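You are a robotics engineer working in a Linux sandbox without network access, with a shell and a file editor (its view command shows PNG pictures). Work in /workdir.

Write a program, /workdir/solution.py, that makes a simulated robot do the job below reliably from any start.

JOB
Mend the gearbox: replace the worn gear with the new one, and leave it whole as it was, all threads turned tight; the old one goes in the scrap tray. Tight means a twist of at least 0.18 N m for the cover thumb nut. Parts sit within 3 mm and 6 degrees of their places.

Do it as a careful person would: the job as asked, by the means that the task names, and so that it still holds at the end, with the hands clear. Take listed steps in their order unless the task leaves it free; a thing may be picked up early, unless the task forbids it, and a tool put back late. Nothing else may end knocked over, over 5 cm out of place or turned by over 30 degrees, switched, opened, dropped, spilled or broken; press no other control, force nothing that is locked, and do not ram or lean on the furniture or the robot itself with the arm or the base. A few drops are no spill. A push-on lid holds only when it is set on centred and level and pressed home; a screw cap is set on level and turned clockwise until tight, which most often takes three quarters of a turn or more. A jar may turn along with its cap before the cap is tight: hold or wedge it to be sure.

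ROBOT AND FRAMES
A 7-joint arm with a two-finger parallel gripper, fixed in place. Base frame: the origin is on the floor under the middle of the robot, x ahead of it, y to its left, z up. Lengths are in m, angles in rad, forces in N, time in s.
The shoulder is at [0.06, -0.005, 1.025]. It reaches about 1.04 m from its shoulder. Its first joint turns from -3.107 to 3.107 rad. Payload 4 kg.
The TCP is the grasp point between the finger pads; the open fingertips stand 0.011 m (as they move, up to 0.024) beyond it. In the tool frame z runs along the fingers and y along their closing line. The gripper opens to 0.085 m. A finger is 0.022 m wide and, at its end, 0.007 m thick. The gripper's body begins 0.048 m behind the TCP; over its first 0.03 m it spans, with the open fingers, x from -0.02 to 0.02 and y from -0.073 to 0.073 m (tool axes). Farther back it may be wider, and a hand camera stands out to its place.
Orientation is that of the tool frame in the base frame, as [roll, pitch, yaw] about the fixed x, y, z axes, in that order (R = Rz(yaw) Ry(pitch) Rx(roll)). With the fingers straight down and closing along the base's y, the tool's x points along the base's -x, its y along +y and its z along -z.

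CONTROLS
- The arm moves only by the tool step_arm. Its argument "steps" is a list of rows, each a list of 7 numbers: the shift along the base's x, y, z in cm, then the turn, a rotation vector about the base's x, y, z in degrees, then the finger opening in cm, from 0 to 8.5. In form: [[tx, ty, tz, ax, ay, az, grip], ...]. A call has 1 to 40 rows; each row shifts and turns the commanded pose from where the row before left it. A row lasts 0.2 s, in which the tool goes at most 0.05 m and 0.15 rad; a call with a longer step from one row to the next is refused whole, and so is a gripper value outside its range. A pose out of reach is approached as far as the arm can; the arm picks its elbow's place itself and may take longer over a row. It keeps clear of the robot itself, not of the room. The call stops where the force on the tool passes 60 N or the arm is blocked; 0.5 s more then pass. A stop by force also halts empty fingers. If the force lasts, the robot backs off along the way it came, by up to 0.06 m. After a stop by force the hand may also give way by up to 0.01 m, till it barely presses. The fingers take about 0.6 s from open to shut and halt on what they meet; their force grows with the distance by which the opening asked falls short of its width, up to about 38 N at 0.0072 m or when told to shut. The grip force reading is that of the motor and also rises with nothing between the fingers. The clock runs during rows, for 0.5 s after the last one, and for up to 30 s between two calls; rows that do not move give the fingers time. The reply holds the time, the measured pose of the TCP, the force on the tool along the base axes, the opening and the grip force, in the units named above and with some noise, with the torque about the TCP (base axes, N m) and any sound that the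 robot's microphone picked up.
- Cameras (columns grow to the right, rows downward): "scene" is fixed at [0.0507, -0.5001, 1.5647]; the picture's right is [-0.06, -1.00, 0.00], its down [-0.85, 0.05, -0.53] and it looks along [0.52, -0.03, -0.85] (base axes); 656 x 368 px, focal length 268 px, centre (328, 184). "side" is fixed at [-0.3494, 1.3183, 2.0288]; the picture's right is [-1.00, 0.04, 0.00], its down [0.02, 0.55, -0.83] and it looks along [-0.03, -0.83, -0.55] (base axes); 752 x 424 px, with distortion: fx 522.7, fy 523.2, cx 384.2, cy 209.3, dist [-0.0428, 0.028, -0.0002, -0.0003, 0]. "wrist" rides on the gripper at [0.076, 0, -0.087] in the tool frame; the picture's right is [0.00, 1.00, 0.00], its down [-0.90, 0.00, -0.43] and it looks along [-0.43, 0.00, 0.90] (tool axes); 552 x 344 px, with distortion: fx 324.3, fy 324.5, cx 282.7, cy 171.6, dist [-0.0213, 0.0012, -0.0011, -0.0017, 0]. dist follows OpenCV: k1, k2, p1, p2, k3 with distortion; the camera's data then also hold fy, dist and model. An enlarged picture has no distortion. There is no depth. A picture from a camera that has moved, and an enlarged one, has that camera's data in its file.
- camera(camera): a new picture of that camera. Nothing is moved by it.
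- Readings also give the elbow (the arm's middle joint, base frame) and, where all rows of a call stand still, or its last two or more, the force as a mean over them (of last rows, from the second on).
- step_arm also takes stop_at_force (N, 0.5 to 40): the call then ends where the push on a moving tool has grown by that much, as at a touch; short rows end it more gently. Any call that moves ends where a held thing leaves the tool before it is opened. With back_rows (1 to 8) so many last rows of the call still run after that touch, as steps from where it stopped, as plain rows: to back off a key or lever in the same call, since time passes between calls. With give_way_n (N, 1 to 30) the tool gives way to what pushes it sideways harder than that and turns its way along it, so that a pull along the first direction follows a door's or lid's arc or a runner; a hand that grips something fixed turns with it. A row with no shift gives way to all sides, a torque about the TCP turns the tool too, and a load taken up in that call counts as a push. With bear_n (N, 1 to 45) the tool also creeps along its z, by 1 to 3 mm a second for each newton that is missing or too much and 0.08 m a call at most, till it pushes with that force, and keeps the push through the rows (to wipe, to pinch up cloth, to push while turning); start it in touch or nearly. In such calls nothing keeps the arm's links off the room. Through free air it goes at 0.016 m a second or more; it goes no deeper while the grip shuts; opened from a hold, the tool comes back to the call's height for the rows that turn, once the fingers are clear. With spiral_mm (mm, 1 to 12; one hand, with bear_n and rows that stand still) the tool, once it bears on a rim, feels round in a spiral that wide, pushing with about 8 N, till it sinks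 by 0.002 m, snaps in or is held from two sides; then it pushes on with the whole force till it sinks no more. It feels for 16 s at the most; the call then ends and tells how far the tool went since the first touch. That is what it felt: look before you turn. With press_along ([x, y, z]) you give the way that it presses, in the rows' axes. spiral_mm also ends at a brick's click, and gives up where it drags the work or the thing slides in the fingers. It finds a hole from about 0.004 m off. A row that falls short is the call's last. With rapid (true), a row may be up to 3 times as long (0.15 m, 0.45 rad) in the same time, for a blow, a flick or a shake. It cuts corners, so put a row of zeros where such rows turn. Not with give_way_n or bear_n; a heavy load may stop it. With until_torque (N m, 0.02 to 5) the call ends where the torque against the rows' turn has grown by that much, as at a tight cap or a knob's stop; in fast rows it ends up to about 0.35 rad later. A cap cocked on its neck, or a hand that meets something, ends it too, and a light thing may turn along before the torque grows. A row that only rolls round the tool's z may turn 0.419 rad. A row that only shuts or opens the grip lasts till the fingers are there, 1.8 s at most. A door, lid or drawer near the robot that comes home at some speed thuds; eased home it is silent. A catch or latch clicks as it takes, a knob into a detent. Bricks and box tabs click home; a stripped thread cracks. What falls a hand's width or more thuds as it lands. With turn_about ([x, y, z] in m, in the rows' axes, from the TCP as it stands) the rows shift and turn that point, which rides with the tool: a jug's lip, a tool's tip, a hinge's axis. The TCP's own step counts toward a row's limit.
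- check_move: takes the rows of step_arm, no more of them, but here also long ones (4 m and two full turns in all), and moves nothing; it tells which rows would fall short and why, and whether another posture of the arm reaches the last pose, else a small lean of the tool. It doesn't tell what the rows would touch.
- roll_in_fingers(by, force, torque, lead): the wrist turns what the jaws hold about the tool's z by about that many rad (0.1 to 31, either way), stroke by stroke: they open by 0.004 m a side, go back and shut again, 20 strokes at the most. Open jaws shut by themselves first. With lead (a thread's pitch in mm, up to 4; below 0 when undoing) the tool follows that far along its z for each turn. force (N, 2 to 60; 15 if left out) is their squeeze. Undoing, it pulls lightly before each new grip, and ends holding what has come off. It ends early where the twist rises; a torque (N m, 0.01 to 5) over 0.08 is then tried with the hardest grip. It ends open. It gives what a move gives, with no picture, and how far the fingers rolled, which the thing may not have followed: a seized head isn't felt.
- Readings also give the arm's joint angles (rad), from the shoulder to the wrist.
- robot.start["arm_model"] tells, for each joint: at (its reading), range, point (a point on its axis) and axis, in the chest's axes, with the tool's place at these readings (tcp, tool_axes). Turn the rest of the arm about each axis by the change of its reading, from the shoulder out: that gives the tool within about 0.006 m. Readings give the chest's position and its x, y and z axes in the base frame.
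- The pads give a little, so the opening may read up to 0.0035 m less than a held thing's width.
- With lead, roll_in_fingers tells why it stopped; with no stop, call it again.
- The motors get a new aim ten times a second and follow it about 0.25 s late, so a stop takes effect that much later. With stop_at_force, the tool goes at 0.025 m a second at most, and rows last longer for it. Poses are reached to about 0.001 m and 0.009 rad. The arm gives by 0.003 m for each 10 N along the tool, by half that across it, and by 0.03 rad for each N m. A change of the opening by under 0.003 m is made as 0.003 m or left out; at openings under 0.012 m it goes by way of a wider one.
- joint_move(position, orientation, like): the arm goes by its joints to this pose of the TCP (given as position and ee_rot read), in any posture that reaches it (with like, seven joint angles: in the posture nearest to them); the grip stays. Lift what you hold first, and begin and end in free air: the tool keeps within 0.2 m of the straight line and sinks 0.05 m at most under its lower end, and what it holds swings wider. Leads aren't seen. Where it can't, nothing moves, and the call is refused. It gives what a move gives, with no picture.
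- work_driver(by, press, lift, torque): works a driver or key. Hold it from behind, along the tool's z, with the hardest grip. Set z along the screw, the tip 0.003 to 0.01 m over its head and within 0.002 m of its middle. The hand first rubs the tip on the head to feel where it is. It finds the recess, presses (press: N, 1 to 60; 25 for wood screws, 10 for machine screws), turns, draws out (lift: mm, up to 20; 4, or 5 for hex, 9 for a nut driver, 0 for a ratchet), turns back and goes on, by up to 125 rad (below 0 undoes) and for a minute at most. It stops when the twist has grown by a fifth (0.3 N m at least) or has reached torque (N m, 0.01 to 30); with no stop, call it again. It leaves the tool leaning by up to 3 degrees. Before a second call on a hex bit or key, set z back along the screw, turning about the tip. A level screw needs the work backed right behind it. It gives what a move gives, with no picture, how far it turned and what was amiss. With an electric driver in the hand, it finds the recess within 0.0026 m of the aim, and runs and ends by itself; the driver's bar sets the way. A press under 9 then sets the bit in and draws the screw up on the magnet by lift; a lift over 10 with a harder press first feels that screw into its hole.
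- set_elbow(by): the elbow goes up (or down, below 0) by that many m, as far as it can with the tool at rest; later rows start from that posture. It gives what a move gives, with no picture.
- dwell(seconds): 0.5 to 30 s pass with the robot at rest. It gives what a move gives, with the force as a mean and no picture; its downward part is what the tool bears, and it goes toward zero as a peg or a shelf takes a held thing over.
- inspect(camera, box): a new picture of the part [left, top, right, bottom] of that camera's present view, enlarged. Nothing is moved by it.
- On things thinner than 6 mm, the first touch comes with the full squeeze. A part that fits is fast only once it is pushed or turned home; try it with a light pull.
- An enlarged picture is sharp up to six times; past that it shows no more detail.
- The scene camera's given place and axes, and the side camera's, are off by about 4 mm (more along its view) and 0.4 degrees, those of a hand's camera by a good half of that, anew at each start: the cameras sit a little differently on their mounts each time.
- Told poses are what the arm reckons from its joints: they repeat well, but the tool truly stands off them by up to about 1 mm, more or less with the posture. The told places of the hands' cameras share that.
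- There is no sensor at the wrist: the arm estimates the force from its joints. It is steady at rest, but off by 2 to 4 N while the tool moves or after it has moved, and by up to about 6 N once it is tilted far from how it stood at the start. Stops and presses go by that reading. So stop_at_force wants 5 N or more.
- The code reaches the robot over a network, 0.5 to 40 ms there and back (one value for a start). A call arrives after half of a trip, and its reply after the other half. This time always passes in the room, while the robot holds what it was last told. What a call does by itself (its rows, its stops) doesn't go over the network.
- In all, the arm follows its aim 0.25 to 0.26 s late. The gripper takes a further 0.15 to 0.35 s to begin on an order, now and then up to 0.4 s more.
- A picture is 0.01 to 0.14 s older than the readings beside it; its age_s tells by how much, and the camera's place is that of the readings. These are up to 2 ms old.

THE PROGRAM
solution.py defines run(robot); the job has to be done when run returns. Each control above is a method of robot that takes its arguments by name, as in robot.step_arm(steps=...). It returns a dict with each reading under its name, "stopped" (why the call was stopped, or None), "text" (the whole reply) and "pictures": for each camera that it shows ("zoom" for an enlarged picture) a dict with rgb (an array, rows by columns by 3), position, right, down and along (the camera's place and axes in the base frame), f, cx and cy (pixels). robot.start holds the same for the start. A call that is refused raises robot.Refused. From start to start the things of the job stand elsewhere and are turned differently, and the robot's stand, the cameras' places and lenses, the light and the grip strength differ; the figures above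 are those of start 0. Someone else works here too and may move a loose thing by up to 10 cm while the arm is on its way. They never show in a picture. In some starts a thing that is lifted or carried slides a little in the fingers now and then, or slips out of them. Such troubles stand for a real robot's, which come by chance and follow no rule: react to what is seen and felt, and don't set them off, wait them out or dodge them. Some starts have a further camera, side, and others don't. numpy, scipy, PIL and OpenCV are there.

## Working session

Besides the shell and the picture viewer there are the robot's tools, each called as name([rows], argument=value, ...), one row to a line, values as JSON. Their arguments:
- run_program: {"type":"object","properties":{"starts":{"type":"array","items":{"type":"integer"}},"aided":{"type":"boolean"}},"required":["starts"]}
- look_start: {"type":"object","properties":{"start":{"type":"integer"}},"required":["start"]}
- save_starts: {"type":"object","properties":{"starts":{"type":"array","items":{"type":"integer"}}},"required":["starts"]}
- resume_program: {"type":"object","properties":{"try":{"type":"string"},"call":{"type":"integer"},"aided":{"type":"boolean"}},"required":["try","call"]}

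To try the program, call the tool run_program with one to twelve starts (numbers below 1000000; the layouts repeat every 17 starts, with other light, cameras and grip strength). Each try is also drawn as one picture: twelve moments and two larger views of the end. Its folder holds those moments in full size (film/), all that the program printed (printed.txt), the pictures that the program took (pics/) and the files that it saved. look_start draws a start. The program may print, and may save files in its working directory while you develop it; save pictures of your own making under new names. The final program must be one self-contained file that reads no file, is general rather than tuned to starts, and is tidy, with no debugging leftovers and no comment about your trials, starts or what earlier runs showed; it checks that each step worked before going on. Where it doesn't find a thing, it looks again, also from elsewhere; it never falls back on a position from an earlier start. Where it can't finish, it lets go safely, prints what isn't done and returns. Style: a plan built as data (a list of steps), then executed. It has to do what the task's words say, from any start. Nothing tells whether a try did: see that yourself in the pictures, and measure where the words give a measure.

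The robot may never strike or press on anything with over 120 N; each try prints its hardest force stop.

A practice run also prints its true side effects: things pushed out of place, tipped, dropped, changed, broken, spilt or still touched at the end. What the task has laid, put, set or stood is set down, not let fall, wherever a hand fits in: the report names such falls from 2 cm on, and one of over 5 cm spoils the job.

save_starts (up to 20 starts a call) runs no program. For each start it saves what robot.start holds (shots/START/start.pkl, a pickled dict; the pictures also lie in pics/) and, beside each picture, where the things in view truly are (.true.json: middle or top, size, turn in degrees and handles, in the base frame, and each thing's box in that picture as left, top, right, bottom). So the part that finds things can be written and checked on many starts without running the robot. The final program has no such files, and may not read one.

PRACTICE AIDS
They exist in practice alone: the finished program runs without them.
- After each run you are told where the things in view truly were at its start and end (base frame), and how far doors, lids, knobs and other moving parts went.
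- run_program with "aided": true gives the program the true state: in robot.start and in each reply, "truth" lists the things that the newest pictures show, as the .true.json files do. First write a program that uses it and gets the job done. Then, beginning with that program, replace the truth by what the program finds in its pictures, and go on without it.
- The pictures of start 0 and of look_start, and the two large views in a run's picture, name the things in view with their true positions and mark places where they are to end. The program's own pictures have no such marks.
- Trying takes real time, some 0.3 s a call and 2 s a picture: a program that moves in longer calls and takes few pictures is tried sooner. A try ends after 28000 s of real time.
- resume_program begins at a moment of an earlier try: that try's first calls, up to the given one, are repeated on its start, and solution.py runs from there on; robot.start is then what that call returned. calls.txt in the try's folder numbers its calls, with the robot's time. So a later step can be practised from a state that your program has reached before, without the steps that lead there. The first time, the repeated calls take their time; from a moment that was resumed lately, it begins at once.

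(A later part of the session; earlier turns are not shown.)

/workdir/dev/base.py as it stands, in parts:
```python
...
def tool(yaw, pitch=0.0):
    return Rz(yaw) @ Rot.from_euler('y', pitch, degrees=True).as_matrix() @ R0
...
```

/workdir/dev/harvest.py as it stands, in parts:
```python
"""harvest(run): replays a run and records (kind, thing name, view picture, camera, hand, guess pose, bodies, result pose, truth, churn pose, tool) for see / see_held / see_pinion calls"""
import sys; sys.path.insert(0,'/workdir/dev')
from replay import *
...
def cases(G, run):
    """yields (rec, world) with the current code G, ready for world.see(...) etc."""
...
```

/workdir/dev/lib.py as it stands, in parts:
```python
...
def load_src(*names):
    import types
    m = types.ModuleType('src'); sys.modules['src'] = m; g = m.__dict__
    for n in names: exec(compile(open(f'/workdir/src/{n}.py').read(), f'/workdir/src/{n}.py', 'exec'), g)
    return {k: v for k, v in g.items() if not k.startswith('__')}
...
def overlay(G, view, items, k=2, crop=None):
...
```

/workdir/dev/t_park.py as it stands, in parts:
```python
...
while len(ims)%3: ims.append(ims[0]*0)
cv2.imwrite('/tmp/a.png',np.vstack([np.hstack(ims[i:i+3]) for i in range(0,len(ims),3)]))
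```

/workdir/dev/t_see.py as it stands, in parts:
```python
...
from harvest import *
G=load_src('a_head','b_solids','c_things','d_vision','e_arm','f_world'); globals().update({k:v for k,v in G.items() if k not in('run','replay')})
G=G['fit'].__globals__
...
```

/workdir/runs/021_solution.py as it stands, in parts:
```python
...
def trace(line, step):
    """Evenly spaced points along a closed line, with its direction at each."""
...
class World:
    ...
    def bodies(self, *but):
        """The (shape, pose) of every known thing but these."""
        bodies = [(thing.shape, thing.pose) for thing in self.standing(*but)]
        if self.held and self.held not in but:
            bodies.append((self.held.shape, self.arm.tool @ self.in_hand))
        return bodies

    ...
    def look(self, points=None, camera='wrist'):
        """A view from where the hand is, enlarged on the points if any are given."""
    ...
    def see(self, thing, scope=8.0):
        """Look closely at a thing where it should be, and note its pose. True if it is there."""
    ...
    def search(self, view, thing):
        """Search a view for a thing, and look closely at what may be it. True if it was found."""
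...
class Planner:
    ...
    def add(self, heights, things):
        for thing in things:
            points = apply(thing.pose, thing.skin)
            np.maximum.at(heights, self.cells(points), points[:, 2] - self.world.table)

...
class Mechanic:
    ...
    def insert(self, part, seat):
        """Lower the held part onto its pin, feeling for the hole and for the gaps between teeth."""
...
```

run_program(starts=[0,1,2,3,4,5,6,7,9,10,14,16], aided=true)

```text
start 0: the program ran to its end; ended at 746 s after 331 calls; force stops 0; side effects: none; picture: runs/021_start0/film.png
truly, at the start (base frame, m): ice cream churn middle [0.46, -0.477, 0.827], turned -135.0 degrees; new gear middle [0.595, -0.229, 0.764], turned -134.0 degrees; green double gear middle [0.424, -0.512, 0.877], turned -135.0 degrees; brass drive pinion middle [0.464, -0.522, 0.897], turned -135.0 degrees; clear gear cover middle [0.455, -0.476, 0.907], turned -135.0 degrees; orange spacer collar middle [0.464, -0.521, 0.907], turned -135.0 degrees; red churn crank middle [0.488, -0.497, 0.934], turned -135.0 degrees; cover thumb nut middle [0.495, -0.424, 0.909], turned -135.0 degrees; cover thumb nut middle [0.397, -0.462, 0.909], turned -135.0 degrees; black crank cap middle [0.464, -0.521, 0.933], turned -135.0 degrees; worn gear middle [0.46, -0.477, 0.874], turned -135.0 degrees; icream scrap top [0.199, -0.637, 0.752], turned -142.0 degrees; blue spares tray middle [0.602, -0.236, 0.756], turned -134.0 degrees
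truly, at the end (base frame, m): ice cream churn middle [0.461, -0.477, 0.827], turned -135.0 degrees; new gear middle [0.461, -0.477, 0.874], turned -136.0 degrees; green double gear middle [0.425, -0.512, 0.877], turned -134.0 degrees; brass drive pinion middle [0.464, -0.522, 0.897], turned -134.0 degrees; clear gear cover middle [0.456, -0.476, 0.907], turned -135.0 degrees; orange spacer collar middle [0.465, -0.522, 0.907], turned -135.0 degrees; red churn crank middle [0.488, -0.497, 0.934], turned -134.0 degrees; cover thumb nut middle [0.496, -0.425, 0.909], turned 13.0 degrees; cover thumb nut middle [0.398, -0.463, 0.909], turned 53.0 degrees; black crank cap middle [0.465, -0.521, 0.933], turned -134.0 degrees; worn gear middle [0.203, -0.637, 0.764], turned -165.0 degrees; icream scrap top [0.199, -0.637, 0.752], turned -142.0 degrees; churn leaflet middle [0.658, -0.674, 0.881], turned -135.0 degrees; blue spares tray middle [0.602, -0.236, 0.756], turned -134.0 degrees; scrap tray middle [0.199, -0.637, 0.756], turned -142.0 degrees
Done: look the work over
Done: pull off the cap
crank: stopped in row 5: the held thing left the tool; the commanded pose is now the measured one
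Done: lift off the crank
Done: lift off the collar
Done: unscrew the front thumb nut
Done: unscrew the left thumb nut
Done: lift off the cover
Done: take out the pinion
Done: take out the green gear
Done: lay the worn gear in the scrap tray
Done: fit the new gear
Done: fit the green gear
Done: fit the pinion
Done: fit the cover
Done: screw the left thumb nut tight
Done: screw the front thumb nut tight
Done: fit the collar
Done: fit the crank
Done: press on the cap
Done: true up the crank
Stopped: not in place: left thumb nut, front thumb nut. Not done: check the gearbox.

start 1: the program ran to its end; ended at 178 s after 91 calls; force stops 0; side effects: none; picture: runs/021_start1/film.png
truly, at the start (base frame, m): ice cream churn middle [0.495, -0.441, 0.827], turned -135.0 degrees; new gear middle [0.651, -0.173, 0.764], turned -132.0 degrees; green double gear middle [0.46, -0.477, 0.877], turned -135.0 degrees; brass drive pinion middle [0.499, -0.486, 0.897], turned -135.0 degrees; clear gear cover middle [0.49, -0.44, 0.907], turned -135.0 degrees; orange spacer collar middle [0.499, -0.486, 0.907], turned -135.0 degrees; red churn crank middle [0.523, -0.462, 0.934], turned -135.0 degrees; cover thumb nut middle [0.53, -0.389, 0.909], turned -135.0 degrees; cover thumb nut middle [0.433, -0.427, 0.909], turned -135.0 degrees; black crank cap middle [0.5, -0.486, 0.933], turned -135.0 degrees; worn gear middle [0.495, -0.441, 0.874], turned -135.0 degrees; icream scrap top [0.269, -0.591, 0.752], turned -136.0 degrees
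truly, at the end (base frame, m): ice cream churn middle [0.495, -0.441, 0.827], turned -135.0 degrees; new gear middle [0.651, -0.173, 0.764], turned -132.0 degrees; green double gear middle [0.46, -0.476, 0.877], turned -130.0 degrees; brass drive pinion middle [0.499, -0.487, 0.897], turned -146.0 degrees; clear gear cover middle [0.49, -0.44, 0.907], turned -135.0 degrees; orange spacer collar middle [0.329, -0.471, 0.754], turned -145.0 degrees; red churn crank middle [0.449, -0.607, 0.769], turned -167.0 degrees; cover thumb nut middle [0.53, -0.389, 0.909], turned -135.0 degrees; cover thumb nut middle [0.433, -0.427, 0.909], turned -135.0 degrees; black crank cap middle [0.57, -0.26, 0.756], turned -105.0 degrees; worn gear middle [0.495, -0.441, 0.874], turned -136.0 degrees; icream scrap top [0.269, -0.591, 0.752], turned -136.0 degrees; scrap tray middle [0.269, -0.591, 0.756], turned -136.0 degrees
Done: look the work over
Done: pull off the cap
crank: it is not to be seen in the fingers
crank: it is not to be seen in the fingers
crank: it is not to be seen in the fingers
Done: lift off the crank
collar: it is not to be seen in the fingers
collar: it is not to be seen in the fingers
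collar: it is not to be seen in the fingers
collar: it is not to be seen in the fingers
collar: it is not to be seen in the fingers
collar: it is not to be seen in the fingers
collar: it is not to be seen in the fingers
collar: it is not to be seen in the fingers
collar: it is not to be seen in the fingers
Stopped: the collar did not get there in 9 tries. Not done: lift off the collar; unscrew the front thumb nut; unscrew the left thumb nut; lift off the cover; take out the pinion; take out the green gear; lay the worn gear in the scrap tray; fit the new gear; fit the green gear; fit the pinion; fit the cover; screw the left thumb nut tight; screw the front thumb nut tight; fit the collar; fit the crank; press on the cap; true up the crank; check the gearbox.

start 2: the program ran to its end; ended at 423 s after 160 calls; force stops 0; side effects: none; picture: runs/021_start2/film.png
truly, at the start (base frame, m): ice cream churn middle [0.424, -0.512, 0.827], turned -135.0 degrees; new gear middle [0.556, -0.27, 0.764], turned -148.0 degrees; green double gear middle [0.389, -0.547, 0.877], turned -135.0 degrees; brass drive pinion middle [0.428, -0.557, 0.897], turned -135.0 degrees; clear gear cover middle [0.419, -0.511, 0.907], turned -135.0 degrees; orange spacer collar middle [0.429, -0.557, 0.907], turned -135.0 degrees; red churn crank middle [0.453, -0.533, 0.934], turned -135.0 degrees; cover thumb nut middle [0.46, -0.46, 0.909], turned -135.0 degrees; cover thumb nut middle [0.362, -0.498, 0.909], turned -135.0 degrees; black crank cap middle [0.429, -0.556, 0.933], turned -135.0 degrees; worn gear middle [0.424, -0.512, 0.874], turned -135.0 degrees; icream scrap top [0.131, -0.686, 0.752], turned -139.0 degrees; blue spares tray middle [0.561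, -0.278, 0.756], turned -148.0 degrees
truly, at the end (base frame, m): ice cream churn middle [0.424, -0.512, 0.827], turned -135.0 degrees; new gear middle [0.556, -0.27, 0.764], turned -148.0 degrees; green double gear middle [0.692, -0.243, 0.763], turned -97.0 degrees; brass drive pinion middle [0.694, -0.333, 0.783], turned -75.0 degrees; clear gear cover middle [0.273, -0.633, 0.759], turned 135.0 degrees; orange spacer collar middle [0.633, -0.377, 0.754], turned -102.0 degrees; red churn crank middle [0.259, -0.482, 0.769], turned -135.0 degrees; cover thumb nut middle [0.588, -0.483, 0.756], turned -41.0 degrees; cover thumb nut middle [0.452, -0.334, 0.756], turned 38.0 degrees; black crank cap middle [0.573, -0.407, 0.756], turned -75.0 degrees; worn gear middle [0.424, -0.512, 0.874], turned -140.0 degrees; icream scrap top [0.131, -0.686, 0.752], turned -139.0 degrees; blue spares tray middle [0.561, -0.278, 0.756], turned -148.0 degrees
Done: look the work over
Done: pull off the cap
Done: lift off the crank
Done: lift off the collar
front thumb nut: it is not to be seen in the fingers
Done: unscrew the front thumb nut
Done: unscrew the left thumb nut
Done: lift off the cover
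Done: take out the pinion
green gear: it is not to be seen in the fingers
green gear: it is not to be seen in the fingers
green gear: it is not to be seen in the fingers
green gear: it is not to be seen in the fingers
green gear: it is not to be seen in the fingers
green gear: it is not to be seen in the fingers
green gear: it is not to be seen in the fingers
green gear: it is not to be seen in the fingers
green gear: it is not to be seen in the fingers
Stopped: the green gear did not get there in 9 tries. Not done: take out the green gear; lay the worn gear in the scrap tray; fit the new gear; fit the green gear; fit the pinion; fit the cover; screw the left thumb nut tight; screw the front thumb nut tight; fit the collar; fit the crank; press on the cap; true up the crank; check the gearbox.

start 3: the program ran to its end; ended at 114 s after 57 calls; force stops 0; side effects: none; picture: runs/021_start3/film.png
truly, at the start (base frame, m): ice cream churn middle [0.424, -0.512, 0.827], turned -135.0 degrees; new gear middle [0.603, -0.226, 0.764], turned -129.0 degrees; green double gear middle [0.389, -0.547, 0.877], turned -135.0 degrees; brass drive pinion middle [0.428, -0.557, 0.897], turned -135.0 degrees; clear gear cover middle [0.419, -0.511, 0.907], turned -135.0 degrees; orange spacer collar middle [0.429, -0.557, 0.907], turned -135.0 degrees; red churn crank middle [0.453, -0.533, 0.934], turned -135.0 degrees; cover thumb nut middle [0.46, -0.46, 0.909], turned -135.0 degrees; cover thumb nut middle [0.362, -0.498, 0.909], turned -135.0 degrees; black crank cap middle [0.429, -0.556, 0.933], turned -135.0 degrees; worn gear middle [0.424, -0.512, 0.874], turned -135.0 degrees; icream scrap top [0.183, -0.657, 0.752], turned -152.0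 degrees
truly, at the end (base frame, m): ice cream churn middle [0.424, -0.512, 0.827], turned -135.0 degrees; new gear middle [0.603, -0.226, 0.764], turned -129.0 degrees; green double gear middle [0.389, -0.547, 0.877], turned -135.0 degrees; brass drive pinion middle [0.428, -0.557, 0.897], turned -134.0 degrees; clear gear cover middle [0.419, -0.511, 0.907], turned -135.0 degrees; orange spacer collar middle [0.429, -0.557, 0.907], turned -135.0 degrees; red churn crank middle [0.453, -0.532, 0.932], turned -134.0 degrees; cover thumb nut middle [0.46, -0.46, 0.909], turned -135.0 degrees; cover thumb nut middle [0.362, -0.498, 0.909], turned -135.0 degrees; black crank cap middle [0.305, -0.632, 0.756], turned -165.0 degrees; worn gear middle [0.424, -0.512, 0.874], turned -135.0 degrees; icream scrap top [0.183, -0.657, 0.752], turned -152.0 degrees; scrap tray middle [0.183, -0.657, 0.756], turned -152.0 degrees; churn leaflet middle [0.622, -0.71, 0.881], turned -135.0 degrees
Done: look the work over
cap: it is not to be seen in the fingers
cap: it is not to be seen in the fingers
cap: it is not to be seen in the fingers
cap: it is not to be seen in the fingers
cap: it is not to be seen in the fingers
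cap: it is not to be seen in the fingers
cap: it is not to be seen in the fingers
cap: it is not to be seen in the fingers
cap: it is not to be seen in the fingers
Stopped: the cap did not get there in 9 tries. Not done: pull off the cap; lift off the crank; lift off the collar; unscrew the front thumb nut; unscrew the left thumb nut; lift off the cover; take out the pinion; take out the green gear; lay the worn gear in the scrap tray; fit the new gear; fit the green gear; fit the pinion; fit the cover; screw the left thumb nut tight; screw the front thumb nut tight; fit the collar; fit the crank; press on the cap; true up the crank; check the gearbox.

start 4: the program ran to its end; ended at 115 s after 58 calls; force stops 0; side effects: none; picture: runs/021_start4/film.png
truly, at the start (base frame, m): ice cream churn middle [0.354, -0.441, 0.827], turned -135.0 degrees; new gear middle [0.492, -0.19, 0.764], turned -132.0 degrees; green double gear middle [0.318, -0.477, 0.877], turned -135.0 degrees; brass drive pinion middle [0.357, -0.486, 0.897], turned -135.0 degrees; clear gear cover middle [0.349, -0.44, 0.907], turned -135.0 degrees; orange spacer collar middle [0.358, -0.486, 0.907], turned -135.0 degrees; red churn crank middle [0.382, -0.462, 0.934], turned -135.0 degrees; cover thumb nut middle [0.389, -0.389, 0.909], turned -135.0 degrees; cover thumb nut middle [0.291, -0.427, 0.909], turned -135.0 degrees; black crank cap middle [0.358, -0.486, 0.933], turned -135.0 degrees; worn gear middle [0.354, -0.441, 0.874], turned -135.0 degrees; icream scrap top [0.123, -0.587, 0.752], turned -134.0 degrees; scrap tray middle [0.123, -0.587, 0.756], turned -134.0 degrees
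truly, at the end (base frame, m): ice cream churn middle [0.354, -0.441, 0.827], turned -135.0 degrees; new gear middle [0.492, -0.19, 0.764], turned -132.0 degrees; green double gear middle [0.318, -0.477, 0.877], turned -135.0 degrees; brass drive pinion middle [0.357, -0.486, 0.897], turned -137.0 degrees; clear gear cover middle [0.349, -0.44, 0.907], turned -135.0 degrees; orange spacer collar middle [0.357, -0.486, 0.907], turned -135.0 degrees; red churn crank middle [0.383, -0.462, 0.932], turned -137.0 degrees; cover thumb nut middle [0.389, -0.389, 0.909], turned -135.0 degrees; cover thumb nut middle [0.291, -0.427, 0.909], turned -135.0 degrees; black crank cap middle [0.187, -0.485, 0.756], turned -165.0 degrees; worn gear middle [0.354, -0.441, 0.874], turned -135.0 degrees; icream scrap top [0.123, -0.587, 0.752], turned -134.0 degrees; scrap tray middle [0.123, -0.587, 0.756], turned -134.0 degrees
Done: look the work over
cap: it is not to be seen in the fingers
cap: it is not to be seen in the fingers
cap: it is not to be seen in the fingers
cap: it is not to be seen in the fingers
cap: it is not to be seen in the fingers
cap: it is not to be seen in the fingers
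cap: it is not to be seen in the fingers
cap: it is not to be seen in the fingers
cap: it is not to be seen in the fingers
Stopped: the cap did not get there in 9 tries. Not done: pull off the cap; lift off the crank; lift off the collar; unscrew the front thumb nut; unscrew the left thumb nut; lift off the cover; take out the pinion; take out the green gear; lay the worn gear in the scrap tray; fit the new gear; fit the green gear; fit the pinion; fit the cover; screw the left thumb nut tight; screw the front thumb nut tight; fit the collar; fit the crank; press on the cap; true up the crank; check the gearbox.

start 5: the program ran to its end; ended at 245 s after 111 calls; force stops 0; side effects: none; picture: runs/021_start5/film.png
truly, at the start (base frame, m): ice cream churn middle [0.53, -0.477, 0.827], turned -135.0 degrees; new gear middle [0.661, -0.219, 0.764], turned -133.0 degrees; green double gear middle [0.495, -0.512, 0.877], turned -135.0 degrees; brass drive pinion middle [0.534, -0.522, 0.897], turned -135.0 degrees; clear gear cover middle [0.525, -0.476, 0.907], turned -135.0 degrees; orange spacer collar middle [0.535, -0.521, 0.907], turned -135.0 degrees; red churn crank middle [0.559, -0.497, 0.934], turned -135.0 degrees; cover thumb nut middle [0.566, -0.424, 0.909], turned -135.0 degrees; cover thumb nut middle [0.468, -0.462, 0.909], turned -135.0 degrees; black crank cap middle [0.535, -0.521, 0.933], turned -135.0 degrees; worn gear middle [0.53, -0.477, 0.874], turned -135.0 degrees; icream scrap top [0.272, -0.64, 0.752], turned -139.0 degrees
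truly, at the end (base frame, m): ice cream churn middle [0.53, -0.476, 0.827], turned -135.0 degrees; new gear middle [0.661, -0.219, 0.764], turned -133.0 degrees; green double gear middle [0.495, -0.512, 0.877], turned -135.0 degrees; brass drive pinion middle [0.533, -0.522, 0.897], turned -136.0 degrees; clear gear cover middle [0.525, -0.476, 0.907], turned -135.0 degrees; orange spacer collar middle [0.74, -0.326, 0.754], turned -131.0 degrees; red churn crank middle [0.53, -0.311, 0.769], turned 45.0 degrees; cover thumb nut middle [0.566, -0.424, 0.909], turned -135.0 degrees; cover thumb nut middle [0.62, -0.34, 0.756], turned 103.0 degrees; black crank cap middle [0.681, -0.372, 0.756], turned -135.0 degrees; worn gear middle [0.53, -0.476, 0.874], turned -135.0 degrees; icream scrap top [0.272, -0.64, 0.752], turned -139.0 degrees; churn leaflet middle [0.728, -0.674, 0.881], turned -135.0 degrees; blue spares tray middle [0.669, -0.226, 0.756], turned -133.0 degrees
Done: look the work over
Done: pull off the cap
Done: lift off the crank
Done: lift off the collar
Done: unscrew the front thumb nut
left thumb nut: there is no way to take it
left thumb nut: there is no way to take it
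left thumb nut: there is no way to take it
left thumb nut: there is no way to take it
left thumb nut: there is no way to take it
left thumb nut: there is no way to take it
left thumb nut: there is no way to take it
left thumb nut: there is no way to take it
left thumb nut: there is no way to take it
Stopped: the left thumb nut did not get there in 9 tries. Not done: unscrew the left thumb nut; lift off the cover; take out the pinion; take out the green gear; lay the worn gear in the scrap tray; fit the new gear; fit the green gear; fit the pinion; fit the cover; screw the left thumb nut tight; screw the front thumb nut tight; fit the collar; fit the crank; press on the cap; true up the crank; check the gearbox.

start 6: the program ran to its end; ended at 780 s after 339 calls; force stops 0; side effects: none; picture: runs/021_start6/film.png
truly, at the start (base frame, m): ice cream churn middle [0.424, -0.441, 0.827], turned -135.0 degrees; new gear middle [0.586, -0.175, 0.764], turned -137.0 degrees; green double gear middle [0.389, -0.477, 0.877], turned -135.0 degrees; brass drive pinion middle [0.428, -0.486, 0.897], turned -135.0 degrees; clear gear cover middle [0.419, -0.44, 0.907], turned -135.0 degrees; orange spacer collar middle [0.429, -0.486, 0.907], turned -135.0 degrees; red churn crank middle [0.453, -0.462, 0.934], turned -135.0 degrees; cover thumb nut middle [0.46, -0.389, 0.909], turned -135.0 degrees; cover thumb nut middle [0.362, -0.427, 0.909], turned -135.0 degrees; black crank cap middle [0.429, -0.486, 0.933], turned -135.0 degrees; worn gear middle [0.424, -0.441, 0.874], turned -135.0 degrees; icream scrap top [0.159, -0.597, 0.752], turned -125.0 degrees
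truly, at the end (base frame, m): ice cream churn middle [0.424, -0.44, 0.827], turned -134.0 degrees; new gear middle [0.424, -0.44, 0.874], turned -134.0 degrees; green double gear middle [0.39, -0.476, 0.877], turned -134.0 degrees; brass drive pinion middle [0.429, -0.485, 0.897], turned -135.0 degrees; clear gear cover middle [0.42, -0.439, 0.907], turned -134.0 degrees; orange spacer collar middle [0.429, -0.485, 0.907], turned -136.0 degrees; red churn crank middle [0.454, -0.461, 0.934], turned -135.0 degrees; cover thumb nut middle [0.459, -0.387, 0.909], turned 54.0 degrees; cover thumb nut middle [0.362, -0.426, 0.909], turned 100.0 degrees; black crank cap middle [0.43, -0.484, 0.933], turned -137.0 degrees; worn gear middle [0.16, -0.598, 0.764], turned -167.0 degrees; icream scrap top [0.159, -0.597, 0.752], turned -125.0 degrees; churn leaflet middle [0.622, -0.639, 0.881], turned -135.0 degrees; blue spares tray middle [0.593, -0.182, 0.756], turned -137.0 degrees; scrap tray middle [0.159, -0.597, 0.756], turned -125.0 degrees
Done: look the work over
cap: it is not to be seen in the fingers
Done: pull off the cap
Done: lift off the crank
Done: lift off the collar
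Done: unscrew the front thumb nut
left thumb nut: stopped in row 5: the held thing left the tool; the commanded pose is now the measured one
Done: unscrew the left thumb nut
Done: lift off the cover
Done: take out the pinion
Done: take out the green gear
Done: lay the worn gear in the scrap tray
Done: fit the new gear
Done: fit the green gear
Done: fit the pinion
Done: fit the cover
Done: screw the left thumb nut tight
Done: screw the front thumb nut tight
Done: fit the collar
Done: fit the crank
Done: press on the cap
Done: true up the crank
Done: check the gearbox

start 7: the program ran to its end; ended at 758 s after 316 calls; force stops 0; side effects: none; picture: runs/021_start7/film.png
truly, at the start (base frame, m): ice cream churn middle [0.53, -0.406, 0.827], turned -135.0 degrees; new gear middle [0.663, -0.149, 0.764], turned -147.0 degrees; green double gear middle [0.495, -0.441, 0.877], turned -135.0 degrees; brass drive pinion middle [0.534, -0.451, 0.897], turned -135.0 degrees; clear gear cover middle [0.525, -0.405, 0.907], turned -135.0 degrees; orange spacer collar middle [0.535, -0.45, 0.907], turned -135.0 degrees; red churn crank middle [0.559, -0.427, 0.934], turned -135.0 degrees; cover thumb nut middle [0.566, -0.353, 0.909], turned -135.0 degrees; cover thumb nut middle [0.468, -0.392, 0.909], turned -135.0 degrees; black crank cap middle [0.535, -0.45, 0.933], turned -135.0 degrees; worn gear middle [0.53, -0.406, 0.874], turned -135.0 degrees; icream scrap top [0.254, -0.587, 0.752], turned -118.0 degrees
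truly, at the end (base frame, m): ice cream churn middle [0.53, -0.406, 0.827], turned -135.0 degrees; new gear middle [0.53, -0.406, 0.874], turned -136.0 degrees; green double gear middle [0.495, -0.441, 0.877], turned -133.0 degrees; brass drive pinion middle [0.534, -0.452, 0.897], turned -133.0 degrees; clear gear cover middle [0.525, -0.406, 0.907], turned -135.0 degrees; orange spacer collar middle [0.56, -0.21, 0.754], turned -105.0 degrees; red churn crank middle [0.349, -0.451, 0.769], turned -136.0 degrees; cover thumb nut middle [0.752, -0.297, 0.756], turned -130.0 degrees; cover thumb nut middle [0.606, -0.255, 0.756], turned -6.0 degrees; black crank cap middle [0.665, -0.301, 0.756], turned -104.0 degrees; worn gear middle [0.254, -0.589, 0.764], turned -158.0 degrees; icream scrap top [0.254, -0.587, 0.752], turned -118.0 degrees; blue spares tray middle [0.668, -0.157, 0.756], turned -147.0 degrees; churn leaflet middle [0.728, -0.604, 0.881], turned -135.0 degrees
Done: look the work over
Done: pull off the cap
Done: lift off the crank
Done: lift off the collar
Done: unscrew the front thumb nut
Done: unscrew the left thumb nut
Done: lift off the cover
Done: take out the pinion
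Done: take out the green gear
Done: lay the worn gear in the scrap tray
Done: fit the new gear
Done: fit the green gear
Done: fit the pinion
Done: fit the cover
left thumb nut: it does not sit in its place
left thumb nut: stopped in row 4: the held thing left the tool; the commanded pose is now the measured one
left thumb nut: there is no way to take it
left thumb nut: there is no way to take it
left thumb nut: there is no way to take it
left thumb nut: there is no way to take it
left thumb nut: there is no way to take it
Stopped: the left thumb nut did not get there in 9 tries. Not done: screw the left thumb nut tight; screw the front thumb nut tight; fit the collar; fit the crank; press on the cap; true up the crank; check the gearbox.

start 9: the program ran to its end; ended at 439 s after 173 calls; force stops 0; side effects: none; picture: runs/021_start9/film.png
truly, at the start (base frame, m): ice cream churn middle [0.53, -0.406, 0.827], turned -135.0 degrees; new gear middle [0.675, -0.136, 0.764], turned -133.0 degrees; green double gear middle [0.495, -0.441, 0.877], turned -135.0 degrees; brass drive pinion middle [0.534, -0.451, 0.897], turned -135.0 degrees; clear gear cover middle [0.525, -0.405, 0.907], turned -135.0 degrees; orange spacer collar middle [0.535, -0.45, 0.907], turned -135.0 degrees; red churn crank middle [0.559, -0.427, 0.934], turned -135.0 degrees; cover thumb nut middle [0.566, -0.353, 0.909], turned -135.0 degrees; cover thumb nut middle [0.468, -0.392, 0.909], turned -135.0 degrees; black crank cap middle [0.535, -0.45, 0.933], turned -135.0 degrees; worn gear middle [0.53, -0.406, 0.874], turned -135.0 degrees; icream scrap top [0.24, -0.57, 0.752], turned -128.0 degrees; scrap tray middle [0.24, -0.57, 0.756], turned -128.0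 degrees
truly, at the end (base frame, m): ice cream churn middle [0.531, -0.406, 0.827], turned -135.0 degrees; new gear middle [0.675, -0.136, 0.764], turned -133.0 degrees; green double gear middle [0.381, -0.376, 0.763], turned 130.0 degrees; brass drive pinion middle [0.351, -0.632, 0.783], turned -105.0 degrees; clear gear cover middle [0.426, -0.542, 0.759], turned -45.0 degrees; orange spacer collar middle [0.334, -0.435, 0.754], turned -166.0 degrees; red churn crank middle [0.575, -0.226, 0.769], turned 164.0 degrees; cover thumb nut middle [0.725, -0.273, 0.756], turned 3.0 degrees; cover thumb nut middle [0.695, -0.332, 0.756], turned -67.0 degrees; black crank cap middle [0.65, -0.288, 0.756], turned -104.0 degrees; worn gear middle [0.531, -0.405, 0.874], turned -136.0 degrees; icream scrap top [0.24, -0.57, 0.752], turned -128.0 degrees; scrap tray middle [0.24, -0.57, 0.756], turned -128.0 degrees
Done: look the work over
Done: pull off the cap
Done: lift off the crank
Done: lift off the collar
front thumb nut: it is not where it was put
Done: unscrew the front thumb nut
Done: unscrew the left thumb nut
Done: lift off the cover
Done: take out the pinion
green gear: it is not to be seen in the fingers
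green gear: it is not to be seen in the fingers
green gear: it is not to be seen in the fingers
green gear: it is not to be seen in the fingers
green gear: it is not to be seen in the fingers
green gear: it is not to be seen in the fingers
green gear: it is not to be seen in the fingers
green gear: it is not to be seen in the fingers
green gear: it is not to be seen in the fingers
Stopped: the green gear did not get there in 9 tries. Not done: take out the green gear; lay the worn gear in the scrap tray; fit the new gear; fit the green gear; fit the pinion; fit the cover; screw the left thumb nut tight; screw the front thumb nut tight; fit the collar; fit the crank; press on the cap; true up the crank; check the gearbox.

start 10: the program ran to its end; ended at 106 s after 53 calls; force stops 0; side effects: none; picture: runs/021_start10/film.png
truly, at the start (base frame, m): ice cream churn middle [0.46, -0.335, 0.827], turned -135.0 degrees; new gear middle [0.631, -0.048, 0.764], turned -134.0 degrees; green double gear middle [0.424, -0.37, 0.877], turned -135.0 degrees; brass drive pinion middle [0.463, -0.38, 0.897], turned -135.0 degrees; clear gear cover middle [0.455, -0.334, 0.907], turned -135.0 degrees; orange spacer collar middle [0.464, -0.38, 0.907], turned -135.0 degrees; red churn crank middle [0.488, -0.356, 0.934], turned -135.0 degrees; cover thumb nut middle [0.495, -0.283, 0.909], turned -135.0 degrees; cover thumb nut middle [0.397, -0.321, 0.909], turned -135.0 degrees; black crank cap middle [0.464, -0.38, 0.933], turned -135.0 degrees; worn gear middle [0.46, -0.335, 0.874], turned -135.0 degrees; icream scrap top [0.166, -0.509, 0.752], turned -149.0 degrees
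truly, at the end (base frame, m): ice cream churn middle [0.46, -0.335, 0.827], turned -135.0 degrees; new gear middle [0.631, -0.048, 0.764], turned -134.0 degrees; green double gear middle [0.424, -0.37, 0.877], turned -131.0 degrees; brass drive pinion middle [0.463, -0.381, 0.897], turned -146.0 degrees; clear gear cover middle [0.455, -0.334, 0.907], turned -135.0 degrees; orange spacer collar middle [0.463, -0.381, 0.907], turned -135.0 degrees; red churn crank middle [0.295, -0.409, 0.769], turned -165.0 degrees; cover thumb nut middle [0.495, -0.283, 0.909], turned -135.0 degrees; cover thumb nut middle [0.397, -0.321, 0.909], turned -135.0 degrees; black crank cap middle [0.341, -0.47, 0.756], turned -135.0 degrees; worn gear middle [0.46, -0.335, 0.874], turned -136.0 degrees; icream scrap top [0.166, -0.509, 0.752], turned -149.0 degrees; scrap tray middle [0.166, -0.509, 0.756], turned -149.0 degrees
Done: look the work over
Done: pull off the cap
crank: there is no place to put it
crank: there is no place to put it
crank: there is no place to put it
crank: there is no place to put it
crank: there is no place to put it
crank: there is no place to put it
crank: there is no place to put it
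crank: there is no place to put it
crank: there is no place to put it
Stopped: the crank did not get there in 9 tries. Not done: lift off the crank; lift off the collar; unscrew the front thumb nut; unscrew the left thumb nut; lift off the cover; take out the pinion; take out the green gear; lay the worn gear in the scrap tray; fit the new gear; fit the green gear; fit the pinion; fit the cover; screw the left thumb nut tight; screw the front thumb nut tight; fit the collar; fit the crank; press on the cap; true up the crank; check the gearbox.

start 14: the program ran to its end; ended at 118 s after 58 calls; force stops 0; side effects: none; picture: runs/021_start14/film.png
truly, at the start (base frame, m): ice cream churn middle [0.389, -0.547, 0.827], turned -135.0 degrees; new gear middle [0.555, -0.261, 0.764], turned -144.0 degrees; green double gear middle [0.354, -0.583, 0.877], turned -135.0 degrees; brass drive pinion middle [0.393, -0.592, 0.897], turned -135.0 degrees; clear gear cover middle [0.384, -0.547, 0.907], turned -135.0 degrees; orange spacer collar middle [0.393, -0.592, 0.907], turned -135.0 degrees; red churn crank middle [0.417, -0.568, 0.934], turned -135.0 degrees; cover thumb nut middle [0.424, -0.495, 0.909], turned -135.0 degrees; cover thumb nut middle [0.327, -0.533, 0.909], turned -135.0 degrees; black crank cap middle [0.394, -0.592, 0.933], turned -135.0 degrees; worn gear middle [0.389, -0.547, 0.874], turned -135.0 degrees; icream scrap top [0.119, -0.707, 0.752], turned -109.0 degrees
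truly, at the end (base frame, m): ice cream churn middle [0.389, -0.547, 0.827], turned -135.0 degrees; new gear middle [0.555, -0.261, 0.764], turned -144.0 degrees; green double gear middle [0.354, -0.583, 0.877], turned -135.0 degrees; brass drive pinion middle [0.393, -0.592, 0.897], turned -136.0 degrees; clear gear cover middle [0.384, -0.547, 0.907], turned -135.0 degrees; orange spacer collar middle [0.393, -0.592, 0.907], turned -135.0 degrees; red churn crank middle [0.418, -0.567, 0.932], turned -136.0 degrees; cover thumb nut middle [0.424, -0.495, 0.909], turned -135.0 degrees; cover thumb nut middle [0.327, -0.533, 0.909], turned -135.0 degrees; black crank cap middle [0.238, -0.637, 0.756], turned -165.0 degrees; worn gear middle [0.389, -0.547, 0.874], turned -135.0 degrees; icream scrap top [0.119, -0.707, 0.752], turned -109.0 degrees; scrap tray middle [0.119, -0.707, 0.756], turned -109.0 degrees; churn leaflet middle [0.587, -0.745, 0.881], turned -135.0 degrees
Done: look the work over
cap: it is not to be seen in the fingers
cap: it is not to be seen in the fingers
cap: it is not to be seen in the fingers
cap: it is not to be seen in the fingers
cap: it is not to be seen in the fingers
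cap: it is not to be seen in the fingers
cap: it is not to be seen in the fingers
cap: it is not to be seen in the fingers
cap: it is not to be seen in the fingers
Stopped: the cap did not get there in 9 tries. Not done: pull off the cap; lift off the crank; lift off the collar; unscrew the front thumb nut; unscrew the left thumb nut; lift off the cover; take out the pinion; take out the green gear; lay the worn gear in the scrap tray; fit the new gear; fit the green gear; fit the pinion; fit the cover; screw the left thumb nut tight; screw the front thumb nut tight; fit the collar; fit the crank; press on the cap; true up the crank; check the gearbox.

start 16: the program ran to its end; ended at 1959 s after 656 calls; force stops 0; side effects: none; picture: runs/021_start16/film.png
truly, at the start (base frame, m): ice cream churn middle [0.495, -0.441, 0.827], turned -135.0 degrees; new gear middle [0.63, -0.204, 0.764], turned -129.0 degrees; green double gear middle [0.46, -0.477, 0.877], turned -135.0 degrees; brass drive pinion middle [0.499, -0.486, 0.897], turned -135.0 degrees; clear gear cover middle [0.49, -0.44, 0.907], turned -135.0 degrees; orange spacer collar middle [0.499, -0.486, 0.907], turned -135.0 degrees; red churn crank middle [0.523, -0.462, 0.934], turned -135.0 degrees; cover thumb nut middle [0.53, -0.389, 0.909], turned -135.0 degrees; cover thumb nut middle [0.433, -0.427, 0.909], turned -135.0 degrees; black crank cap middle [0.5, -0.486, 0.933], turned -135.0 degrees; worn gear middle [0.495, -0.441, 0.874], turned -135.0 degrees; icream scrap top [0.209, -0.603, 0.752], turned -139.0 degrees
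truly, at the end (base frame, m): ice cream churn middle [0.497, -0.448, 0.827], turned -131.0 degrees; new gear middle [0.497, -0.448, 0.874], turned -136.0 degrees; green double gear middle [0.464, -0.486, 0.877], turned -150.0 degrees; brass drive pinion middle [0.503, -0.493, 0.897], turned -132.0 degrees; clear gear cover middle [0.492, -0.448, 0.907], turned -131.0 degrees; orange spacer collar middle [0.496, -0.247, 0.754], turned -105.0 degrees; red churn crank middle [0.33, -0.413, 0.769], turned -135.0 degrees; cover thumb nut middle [0.529, -0.393, 0.909], turned 25.0 degrees; cover thumb nut middle [0.434, -0.438, 0.909], turned -34.0 degrees; black crank cap middle [0.646, -0.35, 0.756], turned -104.0 degrees; worn gear middle [0.208, -0.606, 0.764], turned -165.0 degrees; icream scrap top [0.209, -0.603, 0.752], turned -139.0 degrees; churn leaflet middle [0.693, -0.639, 0.881], turned -135.0 degrees; scrap tray middle [0.209, -0.603, 0.756], turned -139.0 degrees; blue spares tray middle [0.638, -0.21, 0.756], turned -129.0 degrees
Done: look the work over
Done: pull off the cap
Done: lift off the crank
Done: lift off the collar
front thumb nut: it is not to be seen in the fingers
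front thumb nut: it is not to be seen in the fingers
front thumb nut: it is not to be seen in the fingers
front thumb nut: it is not to be seen in the fingers
front thumb nut: it is not to be seen in the fingers
front thumb nut: it is not to be seen in the fingers
Done: unscrew the front thumb nut
Done: unscrew the left thumb nut
Done: lift off the cover
Done: take out the pinion
green gear: it is not to be seen in the fingers
green gear: it is not to be seen in the fingers
green gear: it is not to be seen in the fingers
green gear: it is not to be seen in the fingers
green gear: it is not to be seen in the fingers
green gear: it is not to be seen in the fingers
green gear: it is not to be seen in the fingers
green gear: it is not to be seen in the fingers
Done: take out the green gear
Done: lay the worn gear in the scrap tray
Done: fit the new gear
green gear: it is not to be seen in the fingers
green gear: it is not to be seen in the fingers
green gear: it is not to be seen in the fingers
Done: fit the green gear
Done: fit the pinion
Done: fit the cover
Done: screw the left thumb nut tight
front thumb nut: it does not sit in its place
front thumb nut: it does not sit in its place
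front thumb nut: it does not sit in its place
front thumb nut: it does not sit in its place
front thumb nut: it does not sit in its place
front thumb nut: it does not sit in its place
front thumb nut: it does not sit in its place
Stopped: the front thumb nut did not get there in 9 tries. Not done: screw the front thumb nut tight; fit the collar; fit the crank; press on the cap; true up the crank; check the gearbox.
```

```bash
cd /workdir; ls -l --time-style=+%H:%M runs/021_start*/trace.txt | awk '{print $6,$7}' | tr '\n' ' '; export OMP_NUM_THREADS=1 OPENBLAS_NUM_THREADS=1; (python dev/harvest.py 021_start{0,1,2,3,4,5,6} > /tmp/f0.txt 2>&1 &); python dev/harvest.py 021_start{7,9,10,14,16} | tr '\n' ';'; sleep 20; cat /tmp/f0.txt | tr '\n' ';'
```

```text
15:33 runs/021_start0/trace.txt 14:59 runs/021_start1/trace.txt 14:53 runs/021_start10/trace.txt 14:54 runs/021_start14/trace.txt 16:47 runs/021_start16/trace.txt 15:15 runs/021_start2/trace.txt 14:54 runs/021_start3/trace.txt 14:56 runs/021_start4/trace.txt 15:03 runs/021_start5/trace.txt 15:33 runs/021_start6/trace.txt 15:33 runs/021_start7/trace.txt 15:14 runs/021_start9/trace.txt 021_start7 316 316 55;021_start9 173 173 35;021_start10 53 53 5;021_start14 58 58 11;021_start16 656 656 95;
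```

```bash
cd /workdir; cat > /tmp/t.py <<'E'
import re,glob,collections
d=collections.defaultdict(list)
for f in sorted(glob.glob('runs/021_start*/trace.txt')):
    seen=set()
    for l in open(f):
        m=re.search(r'see_held (True|False) \[([^\]]*)\] (.*?) in hand',l)
        if m:
            k=(m[3],m[1],f)
            if m[1]=='False' and k in seen: continue
            seen.add(k); d['held '+m[3].split()[-1]].append(float(m[2].split(',')[-2 if m[2].count(',')==1 else -3]))
        m=re.search(r'  see (.*?) (?:\d+ )?(True|False) \[([^\]]*)\]',l)
        if m: d['see '+m[1].split()[-1]].append(max(map(float,m[3].split(','))))
for k,v in sorted(d.items()): print(k,len(v),' '.join(f'{x*100:.0f}' for x in sorted(v)))
E
python /tmp/t.py
```

```text
held cap 17 23 24 26 27 38 38 49 73 74 78 84 84 85 89 89 89 91
held collar 12 27 31 47 67 69 70 72 73 74 75 75 76
held cover 10 41 54 54 58 61 71 71 78 78 84
held crank 12 32 54 54 55 59 64 70 83 83 83 85 86
held gear 21 28 39 39 41 42 47 49 50 72 75 76 77 77 78 79 79 79 80 83 87 89
held nut 38 15 15 15 16 17 18 20 21 21 21 21 21 22 23 23 23 26 29 39 44 47 47 49 50 53 53 53 53 54 55 55 55 56 56 56 56 57 58
held pinion 10 37 39 46 54 66 70 74 76 79 80
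see cap 27 78 78 79 79 81 83 83 84 84 85 85 85 85 86 86 87 87 87 88 88 89 89 90 90 91 92 93
see collar 19 75 76 77 81 81 82 82 83 83 83 84 84 84 84 86 86 87 88 88
see cover 22 48 73 73 74 74 77 79 79 80 80 80 81 82 82 82 83 84 86 86 86 86 88
see crank 26 74 75 75 78 79 79 80 80 80 81 81 81 82 82 83 84 84 84 85 86 86 88 88 88 88 90
see gear 36 67 70 70 70 72 75 76 76 77 77 79 80 80 81 81 81 81 82 82 82 82 83 83 84 85 85 85 86 86 86 86 86 86 86 86 87
see nut 68 44 47 47 47 47 48 49 50 50 51 51 51 51 51 51 52 53 53 53 54 54 54 54 54 55 55 55 55 56 56 56 56 57 57 57 57 57 57 57 57 58 58 58 58 58 58 59 59 59 59 60 60 60 60 60 60 60 60 61 61 61 61 62 62 62 63 64 65
see pinion 20 75 77 80 81 82 83 83 83 83 84 84 84 85 85 85 85 86 87 87 87
see tray 5 60 62 64 64 69
```

```bash
cd /workdir; cat /tmp/f0.txt | tr '\n' ';'; cat > dev/t_show.py <<'E'
"""t_show.py out cols run:n ... : overlays the recorded guess (or with R the current code's result)"""
import sys; sys.path.insert(0,'/workdir/dev')
from harvest import *
G=load_src('a_head','b_solids','c_things','d_vision','e_arm','f_world'); globals().update({k:v for k,v in G.items() if k not in('run','replay')})
def show(rec,w,redo,k=1.0):
    t=w.things[rec['name']]; v=w.look(); P=w.arm.tool@w.in_hand if rec['kind']=='see_held' else t.pose
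    if redo:
        ok=w.see(t,*rec['args']) if rec['kind']=='see' else getattr(w,rec['kind'])(); P=w.arm.tool@w.in_hand if rec['kind']=='see_held' else t.pose
    im=overlay(G,v,[(t.shape,P,w.bodies(t))],k)
    cv2.putText(im,f"{rec['run'][4:]} {rec['n']} {rec['name']}",(3,14),0,.5,(0,255,255),1); return im
def sheet(ims,cols,out='/tmp/a.png'):
    ims=[cv2.resize(i,ims[0].shape[1::-1]) for i in ims]
    while len(ims)%cols: ims.append(ims[0]*0)
    cv2.imwrite(out,np.vstack([np.hstack(ims[i:i+cols]) for i in range(0,len(ims),cols)]))
E
cat > /tmp/t.py <<'E'
import sys; sys.path.insert(0,'/workdir/dev')
from t_show import *
ims=[]
for run in sorted(glob.glob('runs/021_start*')):
    seen=set()
    for rec,w in cases(G,os.path.basename(run)):
        if rec['kind']=='see_held' and not rec['ok'] and rec['name'] not in seen:
            seen.add(rec['name']); ims.append(show(rec,w,False,0.8))
sheet(ims,4)
E
python /tmp/t.py
```

```text
021_start0 331 331 64;021_start1 91 91 20;021_start2 160 160 33;021_start3 57 57 11;021_start4 58 58 11;021_start5 111 111 12;021_start6 339 339 68;
```

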